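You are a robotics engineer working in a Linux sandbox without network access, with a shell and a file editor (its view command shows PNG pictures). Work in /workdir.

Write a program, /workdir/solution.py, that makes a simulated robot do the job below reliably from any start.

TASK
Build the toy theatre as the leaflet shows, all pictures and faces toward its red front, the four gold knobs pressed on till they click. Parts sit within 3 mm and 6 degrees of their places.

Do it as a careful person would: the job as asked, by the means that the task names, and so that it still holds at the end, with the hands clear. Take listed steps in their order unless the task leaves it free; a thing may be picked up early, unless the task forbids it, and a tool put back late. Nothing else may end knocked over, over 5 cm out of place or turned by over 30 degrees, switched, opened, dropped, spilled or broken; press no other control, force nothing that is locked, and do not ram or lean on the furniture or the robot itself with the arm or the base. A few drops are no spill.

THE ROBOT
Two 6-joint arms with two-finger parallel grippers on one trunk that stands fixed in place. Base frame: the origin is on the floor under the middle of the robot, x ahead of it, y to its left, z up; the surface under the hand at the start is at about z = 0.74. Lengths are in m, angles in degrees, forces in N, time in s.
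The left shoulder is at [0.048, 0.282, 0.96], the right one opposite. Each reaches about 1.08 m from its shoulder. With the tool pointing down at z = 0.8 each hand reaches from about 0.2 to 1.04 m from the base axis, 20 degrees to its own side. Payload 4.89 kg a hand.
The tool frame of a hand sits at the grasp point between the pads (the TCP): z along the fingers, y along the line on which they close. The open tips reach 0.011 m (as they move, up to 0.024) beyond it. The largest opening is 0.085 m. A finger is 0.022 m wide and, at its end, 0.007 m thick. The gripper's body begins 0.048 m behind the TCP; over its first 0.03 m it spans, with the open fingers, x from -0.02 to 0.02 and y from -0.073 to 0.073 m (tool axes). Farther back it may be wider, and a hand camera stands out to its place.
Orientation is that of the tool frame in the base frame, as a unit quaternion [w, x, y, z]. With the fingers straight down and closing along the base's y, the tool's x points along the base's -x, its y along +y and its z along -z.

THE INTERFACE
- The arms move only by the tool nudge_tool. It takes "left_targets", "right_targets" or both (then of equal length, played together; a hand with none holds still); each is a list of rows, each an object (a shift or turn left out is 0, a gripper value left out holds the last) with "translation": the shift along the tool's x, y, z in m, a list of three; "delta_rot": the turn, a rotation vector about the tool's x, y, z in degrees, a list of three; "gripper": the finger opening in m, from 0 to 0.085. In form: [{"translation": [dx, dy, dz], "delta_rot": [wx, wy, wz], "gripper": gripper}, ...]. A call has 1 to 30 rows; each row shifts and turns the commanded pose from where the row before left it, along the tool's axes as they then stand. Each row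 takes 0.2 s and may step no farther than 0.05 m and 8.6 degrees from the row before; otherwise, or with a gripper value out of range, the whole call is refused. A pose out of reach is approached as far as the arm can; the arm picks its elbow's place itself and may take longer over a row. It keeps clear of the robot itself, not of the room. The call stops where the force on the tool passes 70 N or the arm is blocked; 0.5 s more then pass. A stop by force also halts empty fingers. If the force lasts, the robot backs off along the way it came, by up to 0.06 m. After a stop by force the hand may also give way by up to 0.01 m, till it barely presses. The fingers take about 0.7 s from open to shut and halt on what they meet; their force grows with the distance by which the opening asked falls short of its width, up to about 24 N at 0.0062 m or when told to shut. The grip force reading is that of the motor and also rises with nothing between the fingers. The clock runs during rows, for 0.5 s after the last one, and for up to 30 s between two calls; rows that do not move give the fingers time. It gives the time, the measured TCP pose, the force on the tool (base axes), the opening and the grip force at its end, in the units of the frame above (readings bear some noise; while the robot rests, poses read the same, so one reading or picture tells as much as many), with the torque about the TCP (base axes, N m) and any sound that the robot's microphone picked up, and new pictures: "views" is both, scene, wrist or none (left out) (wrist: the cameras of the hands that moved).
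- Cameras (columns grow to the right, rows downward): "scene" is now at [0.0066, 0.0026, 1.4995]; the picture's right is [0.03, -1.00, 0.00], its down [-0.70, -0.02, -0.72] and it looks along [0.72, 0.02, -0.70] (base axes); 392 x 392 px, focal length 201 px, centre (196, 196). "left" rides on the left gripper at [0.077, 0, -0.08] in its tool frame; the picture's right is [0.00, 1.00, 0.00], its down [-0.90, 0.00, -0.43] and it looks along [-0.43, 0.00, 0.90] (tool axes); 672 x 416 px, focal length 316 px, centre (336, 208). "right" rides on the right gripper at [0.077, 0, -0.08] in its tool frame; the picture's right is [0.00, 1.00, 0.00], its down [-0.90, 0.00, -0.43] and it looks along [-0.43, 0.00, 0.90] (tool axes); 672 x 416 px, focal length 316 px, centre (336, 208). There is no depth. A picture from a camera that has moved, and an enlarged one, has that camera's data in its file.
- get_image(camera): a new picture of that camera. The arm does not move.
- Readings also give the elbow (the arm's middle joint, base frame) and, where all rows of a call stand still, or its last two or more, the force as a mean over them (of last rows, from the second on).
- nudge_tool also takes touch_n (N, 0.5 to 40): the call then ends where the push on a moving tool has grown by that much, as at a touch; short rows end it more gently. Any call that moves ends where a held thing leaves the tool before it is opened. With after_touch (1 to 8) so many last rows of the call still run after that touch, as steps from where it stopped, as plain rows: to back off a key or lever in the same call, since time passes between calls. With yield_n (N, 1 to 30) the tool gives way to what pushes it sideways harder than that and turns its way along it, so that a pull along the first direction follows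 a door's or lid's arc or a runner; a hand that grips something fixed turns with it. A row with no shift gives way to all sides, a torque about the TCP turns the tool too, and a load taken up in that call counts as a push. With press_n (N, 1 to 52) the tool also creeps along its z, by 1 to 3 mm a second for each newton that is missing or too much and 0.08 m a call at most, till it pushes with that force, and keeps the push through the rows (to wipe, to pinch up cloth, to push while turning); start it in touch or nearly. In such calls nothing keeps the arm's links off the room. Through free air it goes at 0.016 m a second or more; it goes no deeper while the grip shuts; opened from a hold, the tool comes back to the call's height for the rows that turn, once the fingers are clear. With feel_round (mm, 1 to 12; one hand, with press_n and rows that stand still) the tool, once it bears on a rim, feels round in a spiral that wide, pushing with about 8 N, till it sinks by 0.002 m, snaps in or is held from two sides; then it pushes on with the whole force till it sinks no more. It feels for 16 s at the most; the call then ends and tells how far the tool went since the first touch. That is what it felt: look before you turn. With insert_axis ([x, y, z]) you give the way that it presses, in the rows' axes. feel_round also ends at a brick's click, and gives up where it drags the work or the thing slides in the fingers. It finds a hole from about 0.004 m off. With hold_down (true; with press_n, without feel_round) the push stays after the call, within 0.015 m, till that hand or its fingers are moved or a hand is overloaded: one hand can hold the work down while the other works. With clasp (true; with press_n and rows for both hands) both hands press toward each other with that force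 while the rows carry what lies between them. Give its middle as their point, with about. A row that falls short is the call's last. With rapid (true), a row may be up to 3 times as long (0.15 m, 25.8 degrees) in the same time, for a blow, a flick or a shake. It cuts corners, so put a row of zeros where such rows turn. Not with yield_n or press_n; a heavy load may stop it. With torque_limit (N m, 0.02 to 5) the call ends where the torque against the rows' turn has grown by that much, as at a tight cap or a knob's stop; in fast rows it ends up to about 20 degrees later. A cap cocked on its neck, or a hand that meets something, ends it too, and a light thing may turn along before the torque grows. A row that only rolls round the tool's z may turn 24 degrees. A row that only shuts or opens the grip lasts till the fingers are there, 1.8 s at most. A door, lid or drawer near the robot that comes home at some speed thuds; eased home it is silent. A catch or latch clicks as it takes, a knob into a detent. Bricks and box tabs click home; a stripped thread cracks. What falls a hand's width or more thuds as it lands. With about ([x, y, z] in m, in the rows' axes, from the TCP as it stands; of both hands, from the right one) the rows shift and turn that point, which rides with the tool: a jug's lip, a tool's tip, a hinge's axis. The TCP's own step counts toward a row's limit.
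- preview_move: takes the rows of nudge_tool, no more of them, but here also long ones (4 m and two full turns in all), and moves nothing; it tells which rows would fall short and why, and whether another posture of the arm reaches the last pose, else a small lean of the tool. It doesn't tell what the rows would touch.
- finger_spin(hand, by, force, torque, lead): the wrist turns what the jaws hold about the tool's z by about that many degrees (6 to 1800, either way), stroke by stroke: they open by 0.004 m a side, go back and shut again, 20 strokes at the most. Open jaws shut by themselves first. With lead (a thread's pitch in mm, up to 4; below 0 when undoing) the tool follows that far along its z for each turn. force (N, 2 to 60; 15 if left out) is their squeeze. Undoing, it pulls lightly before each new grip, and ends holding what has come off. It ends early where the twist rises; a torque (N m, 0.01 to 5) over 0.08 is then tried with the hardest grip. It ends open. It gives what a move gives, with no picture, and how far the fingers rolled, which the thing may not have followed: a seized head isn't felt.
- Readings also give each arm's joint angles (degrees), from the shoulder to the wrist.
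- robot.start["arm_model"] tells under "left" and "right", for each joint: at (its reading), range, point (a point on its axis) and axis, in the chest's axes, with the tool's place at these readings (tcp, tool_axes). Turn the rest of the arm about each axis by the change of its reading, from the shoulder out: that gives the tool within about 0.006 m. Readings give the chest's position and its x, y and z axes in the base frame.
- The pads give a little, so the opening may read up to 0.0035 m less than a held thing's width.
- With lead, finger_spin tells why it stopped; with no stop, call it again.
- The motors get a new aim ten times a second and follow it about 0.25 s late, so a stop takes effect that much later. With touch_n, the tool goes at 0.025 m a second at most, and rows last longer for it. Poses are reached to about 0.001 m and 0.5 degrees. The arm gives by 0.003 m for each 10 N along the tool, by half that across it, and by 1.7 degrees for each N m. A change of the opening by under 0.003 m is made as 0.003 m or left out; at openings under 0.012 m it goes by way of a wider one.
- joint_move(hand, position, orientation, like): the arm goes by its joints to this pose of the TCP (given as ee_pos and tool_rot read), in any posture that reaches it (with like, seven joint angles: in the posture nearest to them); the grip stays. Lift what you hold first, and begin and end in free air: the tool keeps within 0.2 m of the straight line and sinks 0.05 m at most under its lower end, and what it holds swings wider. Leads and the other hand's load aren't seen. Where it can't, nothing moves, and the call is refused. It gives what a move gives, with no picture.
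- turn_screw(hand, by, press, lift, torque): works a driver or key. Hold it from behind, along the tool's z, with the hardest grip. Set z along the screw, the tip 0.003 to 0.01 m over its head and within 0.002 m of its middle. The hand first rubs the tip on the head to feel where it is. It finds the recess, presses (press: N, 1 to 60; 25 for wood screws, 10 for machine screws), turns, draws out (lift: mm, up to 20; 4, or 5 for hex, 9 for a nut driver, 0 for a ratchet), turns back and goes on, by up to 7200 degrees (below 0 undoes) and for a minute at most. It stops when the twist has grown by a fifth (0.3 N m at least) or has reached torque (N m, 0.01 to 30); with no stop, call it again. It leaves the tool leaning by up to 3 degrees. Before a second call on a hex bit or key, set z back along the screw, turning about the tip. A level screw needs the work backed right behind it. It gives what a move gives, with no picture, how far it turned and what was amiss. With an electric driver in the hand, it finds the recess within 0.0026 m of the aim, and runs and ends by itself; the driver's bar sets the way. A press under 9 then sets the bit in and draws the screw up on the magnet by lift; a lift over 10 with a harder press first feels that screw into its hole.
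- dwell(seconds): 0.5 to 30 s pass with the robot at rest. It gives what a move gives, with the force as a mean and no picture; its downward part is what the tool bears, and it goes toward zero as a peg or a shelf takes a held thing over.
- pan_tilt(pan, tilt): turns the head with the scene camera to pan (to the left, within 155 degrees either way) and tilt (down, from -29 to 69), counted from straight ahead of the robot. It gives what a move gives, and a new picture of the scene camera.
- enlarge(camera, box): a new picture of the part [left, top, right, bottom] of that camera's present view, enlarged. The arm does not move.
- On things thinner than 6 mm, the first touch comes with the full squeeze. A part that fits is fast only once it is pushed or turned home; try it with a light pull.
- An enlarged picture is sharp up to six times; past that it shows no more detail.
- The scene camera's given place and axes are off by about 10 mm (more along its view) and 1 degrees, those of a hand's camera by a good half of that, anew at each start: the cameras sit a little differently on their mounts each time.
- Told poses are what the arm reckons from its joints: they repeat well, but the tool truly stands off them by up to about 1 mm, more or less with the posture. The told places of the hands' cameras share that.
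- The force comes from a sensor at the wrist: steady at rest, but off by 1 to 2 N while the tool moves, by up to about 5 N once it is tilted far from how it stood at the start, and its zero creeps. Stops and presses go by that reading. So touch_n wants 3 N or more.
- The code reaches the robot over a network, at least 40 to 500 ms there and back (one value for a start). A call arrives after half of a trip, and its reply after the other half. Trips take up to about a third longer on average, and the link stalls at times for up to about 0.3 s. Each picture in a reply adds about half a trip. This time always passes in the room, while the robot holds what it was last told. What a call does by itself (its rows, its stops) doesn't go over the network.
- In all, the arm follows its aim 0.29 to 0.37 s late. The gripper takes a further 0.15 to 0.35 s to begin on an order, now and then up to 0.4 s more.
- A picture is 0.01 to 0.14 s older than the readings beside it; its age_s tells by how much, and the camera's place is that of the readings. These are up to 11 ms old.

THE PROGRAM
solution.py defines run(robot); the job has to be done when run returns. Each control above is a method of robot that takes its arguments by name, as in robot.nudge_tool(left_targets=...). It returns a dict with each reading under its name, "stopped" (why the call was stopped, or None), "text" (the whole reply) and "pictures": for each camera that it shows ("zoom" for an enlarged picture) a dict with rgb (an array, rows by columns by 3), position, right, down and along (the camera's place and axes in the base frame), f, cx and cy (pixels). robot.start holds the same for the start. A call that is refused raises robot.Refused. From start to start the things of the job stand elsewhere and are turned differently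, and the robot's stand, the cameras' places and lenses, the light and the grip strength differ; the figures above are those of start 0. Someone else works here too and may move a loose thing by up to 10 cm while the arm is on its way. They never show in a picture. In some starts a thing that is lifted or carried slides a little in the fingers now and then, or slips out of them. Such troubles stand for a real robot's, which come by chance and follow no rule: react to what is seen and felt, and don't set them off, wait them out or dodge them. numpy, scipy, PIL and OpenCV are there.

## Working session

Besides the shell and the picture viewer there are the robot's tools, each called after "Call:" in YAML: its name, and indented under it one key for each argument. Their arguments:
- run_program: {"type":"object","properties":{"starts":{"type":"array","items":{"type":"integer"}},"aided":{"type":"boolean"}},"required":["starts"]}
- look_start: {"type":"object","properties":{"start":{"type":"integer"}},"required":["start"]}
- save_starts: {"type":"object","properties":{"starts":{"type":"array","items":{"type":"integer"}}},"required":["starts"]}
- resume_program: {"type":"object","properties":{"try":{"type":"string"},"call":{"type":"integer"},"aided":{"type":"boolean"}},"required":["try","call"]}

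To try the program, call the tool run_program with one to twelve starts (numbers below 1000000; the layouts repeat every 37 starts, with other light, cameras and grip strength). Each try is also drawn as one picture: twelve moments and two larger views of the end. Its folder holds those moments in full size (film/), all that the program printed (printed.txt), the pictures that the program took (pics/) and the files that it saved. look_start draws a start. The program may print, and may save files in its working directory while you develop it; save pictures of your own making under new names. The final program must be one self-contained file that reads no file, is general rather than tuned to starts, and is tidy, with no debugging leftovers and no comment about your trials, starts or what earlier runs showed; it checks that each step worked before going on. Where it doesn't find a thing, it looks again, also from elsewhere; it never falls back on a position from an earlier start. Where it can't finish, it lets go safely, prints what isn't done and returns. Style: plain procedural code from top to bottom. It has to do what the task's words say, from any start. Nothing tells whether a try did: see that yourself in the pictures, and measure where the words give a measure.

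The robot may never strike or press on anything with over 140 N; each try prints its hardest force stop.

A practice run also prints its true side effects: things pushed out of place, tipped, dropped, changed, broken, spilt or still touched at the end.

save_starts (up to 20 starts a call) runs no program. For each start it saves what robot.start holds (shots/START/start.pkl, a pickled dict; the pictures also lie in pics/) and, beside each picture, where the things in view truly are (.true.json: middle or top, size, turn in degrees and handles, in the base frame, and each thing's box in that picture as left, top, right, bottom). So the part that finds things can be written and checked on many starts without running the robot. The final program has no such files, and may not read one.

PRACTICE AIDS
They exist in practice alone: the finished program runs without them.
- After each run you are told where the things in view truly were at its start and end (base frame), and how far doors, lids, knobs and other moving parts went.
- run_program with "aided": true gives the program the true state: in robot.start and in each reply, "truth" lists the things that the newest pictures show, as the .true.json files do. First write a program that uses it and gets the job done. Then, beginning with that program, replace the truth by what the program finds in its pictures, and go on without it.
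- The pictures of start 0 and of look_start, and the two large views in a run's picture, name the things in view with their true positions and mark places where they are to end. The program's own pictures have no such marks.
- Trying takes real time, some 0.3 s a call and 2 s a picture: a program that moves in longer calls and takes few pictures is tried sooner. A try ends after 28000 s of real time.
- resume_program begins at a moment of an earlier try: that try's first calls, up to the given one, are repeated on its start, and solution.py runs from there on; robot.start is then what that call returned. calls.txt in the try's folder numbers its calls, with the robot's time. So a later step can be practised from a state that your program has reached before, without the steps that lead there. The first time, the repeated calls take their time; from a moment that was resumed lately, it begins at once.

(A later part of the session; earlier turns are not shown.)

```bash
cd /workdir; cat src/c_vision.py src/d_survey.py
```

```text
# ---------------------------------------------------------------- pictures

HUES = np.repeat([RED, WOOD, GREEN, BLUE, PURPLE, PINK, RED], [8, 24, 58, 34, 26, 23, 7]).astype(np.uint8)
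TONES = np.array([[0.20, 0.20, 0.20], [0.75, -0.75, 0.0], [0.43, 0.43, -0.86]], np.float32)
PROBES = np.array([0, -1.5, 1.5, -4, 4, -9, 9])
DIRECTIONS = 8


def project(view, points):
    local = (points - view["camera"][:3, 3]) @ view["camera"][:3, :3]
    return local[..., :2] / np.maximum(local[..., 2:], 0.01) * view["f"] + view["centre"]


def rays_through(view, pixels):
    rays = np.concatenate([(pixels - view["centre"]) / view["f"], np.ones((len(pixels), 1))], 1)
    return rays / length(rays)[:, None] @ view["camera"][:3, :3].T


def in_frame(view, pixels, border=0):
    return ((pixels >= border) & (pixels <= np.array(view["image"].shape[1::-1]) - 1 - border)).all(-1)


def lookup(field, pixels, *layer):
    rows, columns = field.shape[:2]
    return field[(np.clip(pixels[..., 1] + 0.5, 0, rows - 1).astype(int),
                  np.clip(pixels[..., 0] + 0.5, 0, columns - 1).astype(int), *layer)]


def framing(hand, tool, target, size):
    """The view that a hand's camera would have, enlarged to that size (m) round the target; it has no picture."""
    state = hands[hand]
    view = {**state["view"], "camera": tool @ state["mount"] @ state["true"],
            "grippers": [(gripper(s["opening"]), tool if s is state else s["tool"]) for s in hands.values()]}
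    whole = np.array(view["image"].shape[1::-1])
    share = np.clip(size * view["f"] / length(target - view["camera"][:3, 3]) / whole[1], 1 / 6, 1)
    corner = np.clip(project(view, target) - whole * share / 2, 0, whole * (1 - share))
    return {**view, "f": view["f"] / share, "centre": (view["centre"] - corner) / share,
            "box": [*corner.astype(int).tolist(), *(corner + whole * share).astype(int).tolist()]}


def photo(hand, target=None, size=0.0):
    """A picture of a hand's camera; with a target, enlarged round it."""
    if target is None:
        return view_of(hand, link["robot"].get_image(camera=hand)["pictures"][hand])
    frame = framing(hand, hands[hand]["tool"], target, size)["box"]
    return view_of(hand, link["robot"].enlarge(camera=hand, box=frame)["pictures"]["zoom"])


def told_pose(picture):
    pose = shift(*picture["position"])
    pose[:3, :3] = Rotation.from_matrix(np.array([picture[k] for k in ("right", "down", "along")]).T).as_matrix()
    return pose


def view_of(hand, picture):
    """A picture with its camera, whose place is tied to the tool's so that both share their error."""
    told = told_pose(picture)
    told[:3, 3] = (hands[hand]["tool"] @ hands[hand]["mount"])[:3, 3]
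    return {"hand": hand, "told": told, "camera": told @ hands[hand]["true"], "f": picture["f"],
            "centre": np.array([picture["cx"], picture["cy"]]) - 0.5, "image": np.array(picture["rgb"]),
            "grippers": [(gripper(state["opening"]), state["tool"]) for state in hands.values()]}


def develop(view):
    """Adds colour labels, tones, and the strength of edges by direction to a picture."""
    if "labels" not in view:
        image = cv2.GaussianBlur(view["image"].astype(np.float32), (0, 0), 0.8) * hands[view["hand"]]["white"]
        hue, saturation, value = cv2.split(cv2.cvtColor(image, cv2.COLOR_RGB2HSV))
        view["labels"] = HUES[(hue / 2).astype(int) % 180]
        view["labels"][saturation < 0.27] = GREY
        view["labels"][value < 30] = DARK
        for form, pose in view["grippers"]:
            for corners in (carry(pose, piece["corners"]) for piece in form["solids"]):
                if carry(inverse(view["camera"]), corners)[:, 2].min() > 0.02:
                    cv2.fillConvexPoly(view["labels"], cv2.convexHull(project(view, corners).astype(np.int32)), DARK)
        view["tones"], view["light"] = image @ TONES.T, cv2.blur(value, (9, 9)) + 25
        dx, dy = (cv2.Sobel(view["tones"], -1, i, 1 - i) / view["light"][..., None] / 8 for i in (1, 0))
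        xx, xy, yy = (dx * dx).sum(2), (dx * dy).sum(2), (dy * dy).sum(2)
        layers = []
        for angle in np.arange(DIRECTIONS) * np.pi / DIRECTIONS:
            across = math.cos(2 * angle) * (xx - yy) + math.sin(2 * angle) * 2 * xy - 0.4 * (xx + yy)
            layers.append(cv2.dilate(np.minimum(np.sqrt(np.maximum(across, 0)) / 0.025, 1), np.ones((2, 2))))
        view["edges"] = np.dstack([cv2.GaussianBlur(layer, (0, 0), 1.0) for layer in layers]).astype(np.float16)
    return view


def cast(eye, rays, bodies):
    """Distance, colour and normal of what each ray meets first, and which of the bodies it is (-1: none)."""
    depth = (eye[2] - TABLE) / np.maximum(-rays[:, 2], 1e-3)
    colour, owner = np.full(len(rays), GREY), np.full(len(rays), -1)
    normal = np.tile([0.0, 0.0, 1.0], (len(rays), 1))
    for index, (form, pose) in enumerate(bodies):
        start, ways = (eye - pose[:3, 3]) @ pose[:3, :3], rays @ pose[:3, :3] + 1e-12
        for piece in [form, *form["solids"]]:
            offset = piece["middle"] - start
            near = np.flatnonzero(offset @ offset - (ways @ offset) ** 2 < piece["radius"] ** 2)
            if piece is form and not len(near):
                break
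            if piece is not form and len(near):
                slope = ways[near] @ piece["planes"][:, :3].T
                reach = -(piece["planes"] @ [*start, 1]) / slope
                entry = np.where(slope < 0, reach, -np.inf)
                first, face = entry.max(1), entry.argmax(1)
                hit = (first > 0) & (first < np.minimum(np.where(slope > 0, reach, np.inf).min(1), depth[near]))
                near, face = near[hit], face[hit]
                depth[near], colour[near], owner[near] = first[hit], piece["colours"][face], index
                normal[near] = piece["planes"][face, :3] @ pose[:3, :3].T
    return depth, colour, normal, owner


def bodies_but(view, name):
    return [(shape_of(n), pose_of(n)) for n in things if n != name] + view["grippers"]


def template(view, name, pose, most=260):
    """Points on the thing's edges that this picture should show, and the colours beside them."""
    form, eye, lines = shape_of(name), view["camera"][:3, 3], []
    for piece in form["solids"]:
        facing = piece["planes"] @ [*carry(inverse(pose), eye), 1] > 0
        a, b, f, g = piece["edges"].T
        crease = (piece["planes"][f, :3] * piece["planes"][g, :3]).sum(1) < 0.5
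        lines.append(piece["corners"][np.stack([a, b], 1)[(facing[f] != facing[g]) | (facing[f] & crease)]])
    lines = np.concatenate(lines)
    spans = length(lines[:, 1] - lines[:, 0])
    pitch = 2.0 * length(carry(pose, form["middle"]) - eye) / view["f"]
    along = np.arange(pitch / 2, spans.sum(), pitch)
    line = np.searchsorted(np.cumsum(spans), along)
    way = (lines[line, 1] - lines[line, 0]) / spans[line, None]
    points = lines[line, 1] - way * (np.cumsum(spans)[line] - along)[:, None]
    pixels = project(view, carry(pose, points))
    across = (project(view, carry(pose, points + way * 1e-4)) - pixels)[:, ::-1] * [1, -1]
    across /= length(across)[:, None] + 1e-12
    keep = np.unique((pixels / 2.5).round(), axis=0, return_index=True)[1]
    keep = keep[in_frame(view, pixels[keep], 4)]
    total, keep = len(keep), chance.permutation(keep)[:2 * most]
    points, pixels, across = points[keep], pixels[keep], across[keep]
    probes = pixels[:, None] + across[:, None] * PROBES[:, None]
    bodies = [(form, pose), *bodies_but(view, name)]
    depth, colour, normal, owner = (part.reshape(len(keep), len(PROBES), *part.shape[1:]) for part in
                                    cast(eye, rays_through(view, probes.reshape(-1, 2)), bodies))
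    distance = length(carry(pose, points) - eye)[:, None]
    hidden = ((owner > 0) & (depth < distance - 0.004)) | (owner >= len(bodies) - len(view["grippers"]))
    step = (np.abs(depth[:, 1] - depth[:, 2]) > 0.008) | ((normal[:, 1] * normal[:, 2]).sum(1) < 0.7)
    weight = np.where(colour[:, 1] != colour[:, 2], 1.0, 0.4 * step)
    shown = np.flatnonzero((weight > 0) & (depth[:, 0] > distance[:, 0] - 0.0004) & ~hidden[:, :5].any(1))
    inner = np.where(owner[:, 1] == 0, colour[:, 1], colour[:, 2])[:, None]
    sign = np.where(owner == 0, (colour != DARK) * 1, -1 * (colour != inner)) * ~hidden * (PROBES != 0)
    size, shown = total * len(shown) / max(len(keep), 1), shown[:most]
    return {"view": view, "name": name, "points": points[shown], "across": across[shown], "weight": weight[shown],
            "colour": np.where(owner == 0, colour, inner)[shown], "sign": sign[shown], "size": size}


def likeness(sheets, poses):
    """For each pose, how well edges and colours agree with the pictures, from about 0 to 1."""
    total, sizes = np.zeros(len(poses)), 0.0
    for sheet in sheets:
        if len(sheet["points"]) < 6:
            continue
        view, across, sign = develop(sheet["view"]), sheet["across"], sheet["sign"]
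        pixels = project(view, sheet["points"] @ poses[:, :3, :3].transpose(0, 2, 1) + poses[:, None, :3, 3])
        direction = (np.arctan2(across[:, 1], across[:, 0]) * DIRECTIONS / np.pi).round().astype(int) % DIRECTIONS
        edges = lookup(view["edges"], pixels, direction) @ sheet["weight"] / sheet["weight"].sum()
        point, probe = (index[::3] for index in np.nonzero(sign))
        same = lookup(view["labels"], pixels[:, point] + across[point] * PROBES[probe, None]) == sheet["colour"][point, probe]
        sign = sign[point, probe]
        colours = same @ (sign / np.where(sign > 0, (sign > 0).sum(), (sign < 0).sum() + 10))
        total += math.sqrt(sheet["size"]) * (edges + colours) / 2
        sizes += math.sqrt(sheet["size"])
    return total / max(sizes, 5)


def twisted(twists):
    """Poses from shifts (mm) and rotation vectors (degrees)."""
    poses = np.tile(np.eye(4), (len(twists), 1, 1))
    poses[:, :3, :3] = Rotation.from_rotvec(twists[:, 3:], degrees=True).as_matrix()
    poses[:, :3, 3] = twists[:, :3] / 1000
    return poses


def templates(views, name, pose, others):
    """Templates of a thing at a pose, and of others that move with it, all in its own axes."""
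    sheets = [template(view, name, pose, 120) for view in views]
    for view, rider in itertools.product(views, others):
        relative = inverse(pose_of(name)) @ pose_of(rider)
        sheet = template(view, rider, pose @ relative, 60)
        sheets.append({**sheet, "points": carry(relative, sheet["points"])})
    return sheets


def seek(name, views, pose, spread, pivot=np.eye(4), others=()):
    """The likeliest pose near the given one and its likeness. The spread is about the pivot, in the thing's axes."""
    spread, centre = np.array(spread, float), np.zeros(6)
    width, sheets = spread, []
    for attempt, count in enumerate((900, 300, 200, 150, 150, 100, 100)):
        if attempt in (0, 3):
            sheets = templates(views, name, pose @ pivot @ twisted(centre[None])[0] @ inverse(pivot), others)
        twists = centre + width * chance.normal(size=(count, 6)) * (np.arange(count) > 0)[:, None]
        poses = pose @ pivot @ twisted(twists) @ inverse(pivot)
        scores = likeness(sheets, poses)
        order = np.argsort(0.004 * ((twists / (spread + 1e-9)) ** 2).sum(1) - scores)
        centre, width = twists[order[0]], 0.5 * twists[order[:12]].std(0) + 0.25 * width
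    return poses[order[0]], scores[order[0]]


def matches(view, name, pose, reach):
    """Where the picture shows the thing's edges, looked for within so many pixels."""
    sheet = template(view, name, pose)
    if len(sheet["points"]) < 6:
        return None
    pixels, steps = project(view, carry(pose, sheet["points"])), np.arange(-reach - 1.5, reach + 1.6, 0.5)
    along = sheet["across"][:, None, ::-1] * [1, -1]
    grid = (pixels[:, None] + sheet["across"][:, None] * steps[:, None])
    profile = sum(cv2.remap(develop(view)["tones"], (grid + k * along).astype(np.float32), None, cv2.INTER_LINEAR,
                            borderMode=cv2.BORDER_REPLICATE) for k in (-1.5, 0, 1.5)) / 3
    slope = length(profile[:, 4:] - profile[:, :-4]) / 2 / lookup(view["light"], pixels)[:, None]
    before, here, after, steps = slope[:, :-2], slope[:, 1:-1], slope[:, 2:], steps[3:-3]
    worth = np.minimum(here, 0.06) * ((here >= before) & (here >= after)) * np.exp(-(steps / reach) ** 2)
    best = np.arange(len(worth)), worth.argmax(1)
    offset = steps[best[1]] + 0.25 * ((after - before) / np.maximum(2 * here - before - after, 1e-9))[best].clip(-1, 1)
    weight = sheet["weight"] * np.clip(here[best] / 0.025 - 0.2, 0, 1) * (worth[best] > 0)
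    return {**sheet, "pixels": pixels + sheet["across"] * offset[:, None], "weight": weight}


def unknown(spread, names=(), views=(), pivot=np.eye(4)):
    """A small move, shared by things (about the first one's pivot) or by cameras (each in its own axes)."""
    return {"spread": np.array(spread, float), "names": names, "views": views, "pivot": pivot, "moved": np.zeros(6)}


def solve(found, unknowns, slack, rounds=4):
    """Moves things and cameras so that the edges fit; returns the standard errors of the unknowns."""
    spread = np.concatenate([u["spread"] for u in unknowns])
    scale = spread * np.tile([0.001] * 3 + [math.pi / 180] * 3, len(unknowns))
    for _ in range(rounds):
        normal = np.eye(len(spread))
        pull = -np.concatenate([u["moved"] for u in unknowns]) / (spread + 1e-12)
        for match in filter(None, found):
            view = match["view"]
            points = carry(pose_of(match["name"]), match["points"]) if match["name"] else match["points"]
            miss = ((match["pixels"] - project(view, points)) * match["across"]).sum(1)
            slope = np.stack([((project(view, points + 1e-6 * e) - project(view, points)) * match["across"]).sum(1)
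                              for e in np.eye(3)], 1) * 1e6
            rows = np.zeros((len(miss), len(unknowns), 6))
            for k, u in enumerate(unknowns):
                sign = (match["name"] in u["names"]) - any(view is v for v in u["views"])
                if sign:
                    frame = pose_of(u["names"][0]) @ u["pivot"] if sign > 0 else view["camera"]
                    local = slope @ frame[:3, :3]
                    rows[:, k] = sign * np.hstack([local, np.cross(carry(inverse(frame), points), local)])
            rows = rows.reshape(len(miss), -1) * scale
            weight = match["weight"] / (1 + (miss / slack) ** 2) ** 2 * 0.25
            normal += rows.T * weight @ rows
            pull += rows.T @ (weight * miss)
        for u, step in zip(unknowns, (np.linalg.solve(normal, pull) * spread).reshape(-1, 6)):
            u["moved"] += step
            if u["names"]:
                frame = pose_of(u["names"][0]) @ u["pivot"]
                for name in u["names"]:
                    things[name]["pose"] = frame @ twisted(step[None])[0] @ inverse(frame) @ pose_of(name)
            for view in u["views"]:
                view["camera"] = view["camera"] @ twisted(step[None])[0]
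< truncated lines 261-272 >
...template(view, name, pose_of(name)) for view in views], pose_of(name)[None])[0]


# ---------------------------------------------------------------- finding things on the table

CELL = 0.003
PLAN = np.stack(np.meshgrid(np.arange(0.2, 1.25, CELL), np.arange(-0.7, 0.7, CELL), indexing="ij"), -1)


def plan_view(views, height, colour, without=None):
    """For each cell of the table at that height: the share of the pictures that show the colour there."""
    points = np.concatenate([PLAN, np.full((*PLAN.shape[:2], 1), height)], -1)
    votes, looks = np.zeros(PLAN.shape[:2], np.float32), np.full(PLAN.shape[:2], 0.05, np.float32)
    for view in views:
        pixels = project(view, points)
        label = lookup(develop(view)["labels"], pixels)
        weight = in_frame(view, pixels) * (label != DARK) * ((view["camera"][2, 3] - height) / length(points - view["camera"][:3, 3])) ** 2
        votes += weight * (label == colour)
        looks += weight
    return votes / looks


def candidates(name, views, rest, angles, count):
    """Poses at which the thing, resting so, fits the plan view best."""
    form, piece = shape_of(name), shape_of(name)["solids"][0]
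    rest = shift(*-carry(rest, piece["middle"])[:2], TABLE - carry(rest, form["corners"])[:, 2].min()) @ rest
    steps = np.arange(-int(piece["radius"] / CELL) - 5, int(piece["radius"] / CELL) + 6) * CELL
    rays = np.stack([*np.meshgrid(steps, steps, indexing="ij"), np.full((len(steps),) * 2, -10.0)], -1).reshape(-1, 3)
    _, colour, _, owner = cast(np.array([0, 0, TABLE + 10]), rays / length(rays)[:, None], [({**form, "solids": [piece]}, rest)])
    inside = (owner == 0).reshape(len(steps), -1).astype(np.float32)
    ring = cv2.dilate(inside, np.ones((9, 9))) - inside
    height = 0.3 * TABLE + 0.7 * carry(rest, piece["corners"])[:, 2].max()
    plan = plan_view(views, height, np.bincount(colour[owner == 0]).argmax())
    kernel, middle = inside / inside.sum() - 0.8 * ring / ring.sum(), (len(steps) - 1) / 2
    fits = np.stack([cv2.filter2D(plan, -1, cv2.warpAffine(
        kernel, cv2.getRotationMatrix2D((middle, middle), float(angle), 1), kernel.shape)) for angle in angles])
    best, poses = fits.max(0) * on_table(PLAN), []
    for known in set(things) - set(riders(name)):
        blot(best, carry(pose_of(known), shape_of(known)["corners"]), 0)
    for _ in range(count):
        cell = np.unravel_index(best.argmax(), best.shape)
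        if best[cell] < 0.1:
            break
        poses.append(shift(*PLAN[cell]) @ turn(z=angles[fits[:, cell[0], cell[1]].argmax()]) @ rest)
        blot(best, carry(poses[-1], form["corners"]), 3)
        best[length(PLAN - PLAN[cell]) < 0.015] = 0
    return poses


def blot(plan, corners, border):
    """Clears the cells of a plan on which a thing with these corners rests."""
    foot = corners[corners[:, 2] < TABLE + 0.0045, :2]
    if len(foot):
        outline = cv2.convexHull(((foot - PLAN[0, 0]) / CELL)[:, ::-1].round().astype(np.int32))
        cv2.fillConvexPoly(plan, outline, 0)
        cv2.polylines(plan, [outline], True, 0, 2 * border + 1)


def on_table(places, margin=0.0):
    across, deep = np.moveaxis((places - link["table"][:2, 3]) @ link["table"][:2, :2], -1, 0)
    return (across < -margin) & (across > margin - 1.12) & (deep > margin) & (deep < 0.7 - margin)


def find_table(views):
    """The table's front right corner, from the two longest straight edges in its plane."""
    def line_strength(frames, points):
        total, count = 0.0, 20.0
        for view in views:
            pixels = project(develop(view), points @ frames[:, :3, :3].transpose(0, 2, 1) + frames[:, None, :3, 3])
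            run = np.gradient(pixels, axis=1)
            direction = (np.arctan2(run[..., 0], -run[..., 1]) * DIRECTIONS / np.pi).round().astype(int) % DIRECTIONS
            shown = in_frame(view, pixels, 3) & (lookup(view["labels"], pixels) != DARK)
            total, count = total + (lookup(view["edges"], pixels, direction) * shown).sum(1), count + shown.sum(1)
        return total / count

    grey = plan_view(views, TABLE, GREY)[:, np.abs(PLAN[0, :, 1]) < 0.45].mean(1)
    front = PLAN[np.argmax(np.convolve(grey, [1] * 10 + [-1] * 10, "same")[:200]), 0, 0]
    frames = np.array([shift(front + x, 0, TABLE) @ turn(z=a - 90) for x in np.arange(-0.03, 0.03, 0.002) for a in range(-12, 13)])
    frame = frames[line_strength(frames, np.outer(np.linspace(-0.5, 0.5, 40), [1, 0, 0])).argmax()]
    frames = np.array([frame @ shift(x) for x in np.arange(0.4, 0.9, 0.002)])
    return frames[line_strength(frames, np.outer(np.linspace(0.02, 0.68, 40), [0, 1, 0])).argmax()]


def best_views(name, views, pose, count):
    sizes = [template(view, name, pose, 20)["size"] for view in views]
    return [views[k] for k in np.argsort(sizes)[::-1][:count] if sizes[k] > 8]


def overlap(name, pose):
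    """How deep a thing at this pose would reach into others."""
    points = carry(pose, np.concatenate([shape_of(name)["cloud"], [shape_of(name)["solids"][0]["middle"]]]))
    return max([-gap(shape_of(n), pose_of(n), points) for n in things if n not in riders(name)], default=0)


def spot(name, views, angles=(0,), flips=(0,), count=4, rest=np.eye(4), spread=(3, 3, 0, 0, 0, 1.5), among=5):
    """Where on the table the pictures show such a thing: poses with their likeness, the best first."""
    found, pivot = [], shift(*shape_of(name)["solids"][0]["middle"]) @ inverse(rest)
    for pose in candidates(name, views, rest, angles, count):
        chosen = best_views(name, views, pose, among)
        found += [seek(name, chosen, pose @ pivot @ turn(z=flip) @ inverse(pivot), spread, pivot) for flip in flips]
    found = sorted((f for f in found if overlap(name, f[0]) < 0.003), key=lambda f: -f[1])
    return [f for k, f in enumerate(found) if all(length(f[0][:2, 3] - g[0][:2, 3]) > 0.012 for g in found[:k])]


def finger_match(hand, views):
    """Where a camera's pictures show its shut fingers: their mirror line, and the ends of their black backs."""
    views = [view for view in views if view["hand"] == hand]
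    bright = np.max([view["image"].mean(2) for view in views], 0).astype(np.float32)
    bright = cv2.GaussianBlur(np.minimum(bright, np.median(bright) * 0.7), (0, 0), 1)
    tool = views[0]["told"] @ inverse(hands[hand]["mount"])
    points = carry(tool, np.array([(0.008, 0, fingertip(0) - back) for back in (0.002, 0.0087, 0.014, 0.026)]))
    top, ends, middle, bottom = project(views[0], points)
    slope, first = cv2.Sobel(bright, -1, 1, 0), round(views[0]["centre"][0]) - 95
    columns, slants = np.meshgrid(first + np.arange(45, 145, 0.1), np.arange(-0.2, 0.2, 0.01))
    mirrors = {row: -np.convolve(*[slope[row, first:first + 190]] * 2) for row in range(round(top[1]), round(bottom[1]))}
    column = columns.flat[sum(np.interp(columns + slants * (row - middle[1]), first + np.arange(len(mirror)) / 2, mirror)
                              for row, mirror in mirrors.items()).argmax()]
    fall = -cv2.Sobel(bright, -1, 0, 1)[:, round(column) + np.array([-28, -26, -24, 24, 26, 28])].sum(1)
    rows = round(ends[1]) + np.arange(-45, 45)
    rows = rows[fall[rows].argmax()] + np.arange(-2, 3)
    return {"view": views[0], "name": None, "points": points[[2, 1]], "across": np.eye(2), "weight": np.array([20000, 4000]),
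            "pixels": np.array([(column, middle[1]), (ends[0], np.average(rows, weights=fall[rows] ** 2))])}


def calibrate(views):
    """Works out how each camera really sits on its hand, from pictures of the stage and of its own fingers."""
    for spread in ((9, 9, 5, 0.5, 0.5, 1.5), (3, 3, 2, 0.3, 0.3, 0.7)):
        stage, found = pose_of("stage"), []
        for view in views:
            if template(view, "stage", stage, 20)["size"] > 100:
                things["stage"]["pose"], score = seek("stage", [view], stage, spread)
                adjust([view], ["stage"], [unknown((6, 6, 6, 1.5, 1.5, 2), ["stage"])])
                if seen("stage", [view]) > 0.55:
                    found.append(matches(view, "stage", pose_of("stage"), 3))
        things["stage"]["pose"] = stage
        for view in views:
            view["camera"] = view["told"] @ hands[view["hand"]]["true"]
        found += [finger_match(hand, views) for hand in hands]
        mounts = [unknown((10, 10, 10, 1, 1, 1), views=[v for v in views if v["hand"] == hand]) for hand in hands]
        for slack in (100, 5, 1.5):
            solve(found, [unknown((30, 30, 0, 0, 0, 5), ["stage"]), *mounts], slack)
        for hand, mount in zip(hands, mounts):
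            hands[hand]["true"] = inverse(mount["views"][0]["told"]) @ mount["views"][0]["camera"]

# ---------------------------------------------------------------- looking over the table

SEARCHES = {
    "stage": {"angles": range(0, 180, 4), "flips": (0, 180), "spread": (6, 6, 0, 0, 0, 2)},
    "leaflet": {"angles": range(-115, -64, 5), "spread": (8, 8, 0, 0, 0, 4), "count": 6},
    "left rack": {"angles": range(-180, 0, 4), "spread": (5, 5, 0, 0, 0, 2)},
    "right rack": {"angles": range(-180, 0, 4), "spread": (5, 5, 0, 0, 0, 2)},
    **{name: {"angles": range(0, 180, 3), "spread": (10, 3, 0, 0, 0, 1.5)} for name in ("gable", "back bar")},
    **{name: {"spread": (4, 4, 0, 0, 0, 0)} for name in PEGS},
    **{f"knob {k}": {"spread": (3, 3, 0, 0, 0, 0), "count": 8} for k in (1, 2, 3, 4)},
}


def wake(robot):
    link.update(robot=robot, walls=[], heard="", part=None, tried=[], table=shift(0.2, -0.7, TABLE) @ turn(z=-90))
    note(robot.start)
    for hand, state in hands.items():
        state.update(true=np.eye(4), white=np.ones(3, np.float32), load=None)
        state["mount"] = inverse(state["tool"]) @ told_pose(robot.start["pictures"][hand])
        state["view"] = view_of(hand, robot.start["pictures"][hand])


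def overview(wander=0.0):
    """Pictures of the whole table from above; both hands pass high over it side by side."""
    views = []
    for hand in hands:
        park(hand)
        fingers(hand, 0)
    for x, lean in ((0.42, 10), (0.60, 5), (0.78, 0)):
        for hand, state in hands.items():
            aside = wander * chance.uniform(-1, 1, 3)
            travel(hand, shift(x + aside[0], 0.22 * state["side"] + aside[1], 1.10) @ turn(y=lean)
                   @ turn(z=600 * aside[2]) @ DOWN)
            views.append(photo(hand))
    for hand in hands:
        park(hand)
    return views


def balance_white(views):
    for hand, state in hands.items():
        pixels = np.concatenate([v["image"][::4, ::4].reshape(-1, 3) for v in views if v["hand"] == hand]).astype(np.float32)
        grey = pixels[(pixels.min(1) > 50) & (pixels.min(1) > 0.78 * pixels.max(1))]
        state["white"] = 1 / np.median(grey / grey.mean(1, keepdims=True), 0)


def find_standing(name, views):
    """Enters a thing that stands on the table, if the pictures show it well enough."""
    found = spot(name, views, **SEARCHES[name])
    if not found or found[0][1] < 0.62:
        return False
    if name in things:
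        relocate(name, found[0][0])
    else:
        things[name] = {"pose": found[0][0]}
        for part, (x, y) in IN_RACK.get(name, {}).items():
            things[part] = {"pose": pose_of(name) @ mm(x, y, 6), "on": name}
    return True


def shown_colours(views, points, normal, bodies):
    """The colour labels at those of the points that the pictures show, weighted by how squarely they do."""
    votes = np.zeros(DARK + 1)
    for view in views:
        eye, pixels = view["camera"][:3, 3], project(view, points)
        rays = (points - eye) / length(points - eye)[:, None]
        shown = in_frame(view, pixels) & (cast(eye, rays, bodies + view["grippers"])[0] > length(points - eye) - 0.001)
        np.add.at(votes, lookup(develop(view)["labels"], pixels), shown * np.maximum(-rays @ normal - 0.1, 0))
    return votes


def sort_bars(views):
    """Of the loose bars, the gable is the one whose arch shows bare wood."""
    loose = [name for name in ("gable", "back bar") if name in things and not things[name].get("seat")]
    rim = np.array([(x, 0, z) for x, z in arc(88, 42, 10, 35, 145, 24)]) / 1000
    woods = [shown_colours(views, carry(pose_of(name), rim), pose_of(name)[:3, 2], []) for name in loose]
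    woods = [votes[WOOD] / (votes[WOOD] + votes[BLUE] + 1) for votes in woods]
    if len(loose) == 2 and woods[1] > woods[0]:
        things["gable"], things["back bar"] = things["back bar"], things["gable"]


def find_stars():
    """Looks at the gable from its sides until it is clear which is the blue one, its front."""
    sides, views = [pose_of("gable"), pose_of("gable") @ turn(z=180)], []
    face = np.array([(x, -2, z) for x in range(-60, 61, 6) for z in range(16, 38, 4)]) / 1000
    nearest_first = sorted(hands, key=lambda hand: length(shoulder(hand) - middle_of("gable")))
    for slant, hand, bearing in itertools.product((40, 25), nearest_first, (60, -60, 120, -120, 90, -90)):
        if go(hand, view_from(middle_of("gable"), 0.33, heading(sides[0]) + bearing, slant)):
            views.append(photo(hand))
            bodies = [(shape_of(name), pose_of(name)) for name in things]
            votes = [shown_colours(views, carry(side, face), -side[:3, 1], bodies) for side in sides]
            blue = [vote[BLUE] - vote[WOOD] for vote in votes]
            if abs(blue[0] - blue[1]) > 18:
                things["gable"]["pose"] = sides[np.argmax(blue)]
                return
    raise RuntimeError("the gable's stars were not found")


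def survey():
    """Finds the table and all things on it, and calibrates both cameras on the way."""
    views = overview()
    balance_white(views)
    for attempt in range(3):
        found = spot("stage", views, **SEARCHES["stage"], among=1)
        if found and found[0][1] > 0.55:
            break
        views += overview(0.04)
    else:
        raise RuntimeError("the stage was not found")
    things["stage"] = {"pose": found[0][0]}
    calibrate(views)
    link["table"] = find_table(views)
    things["other work"] = {"pose": link["table"]}
    link["walls"] = [inverse(link["table"])[axis] * -1 + [0, 0, 0, far] for axis, far in ((0, 0.02), (1, 0.72))]
    if not find_standing("leaflet", views):
        things["leaflet"] = {"pose": shift(pose_of("stage")[0, 3] + 0.1, pose_of("stage")[1, 3], TABLE) @ turn(z=-90)}
    for hand, state in hands.items():
        for bearing, slant in ((-30, 35), (60, 15), (-30, 5), (-120, 15)):
            if go(hand, drawn_in(hand, view_from(middle_of("stage"), 0.33, bearing * state["side"], slant))):
                views.append(photo(hand))
        park(hand)
    calibrate(views)
    link["views"] = views
    find_standing("leaflet", views)
    for attempt in range(3):
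        missing = [name for name in SEARCHES if name not in things and not find_standing(name, views)]
        if not missing or attempt == 2:
            break
        views = overview(0.04)
    sort_bars(link["views"])
```

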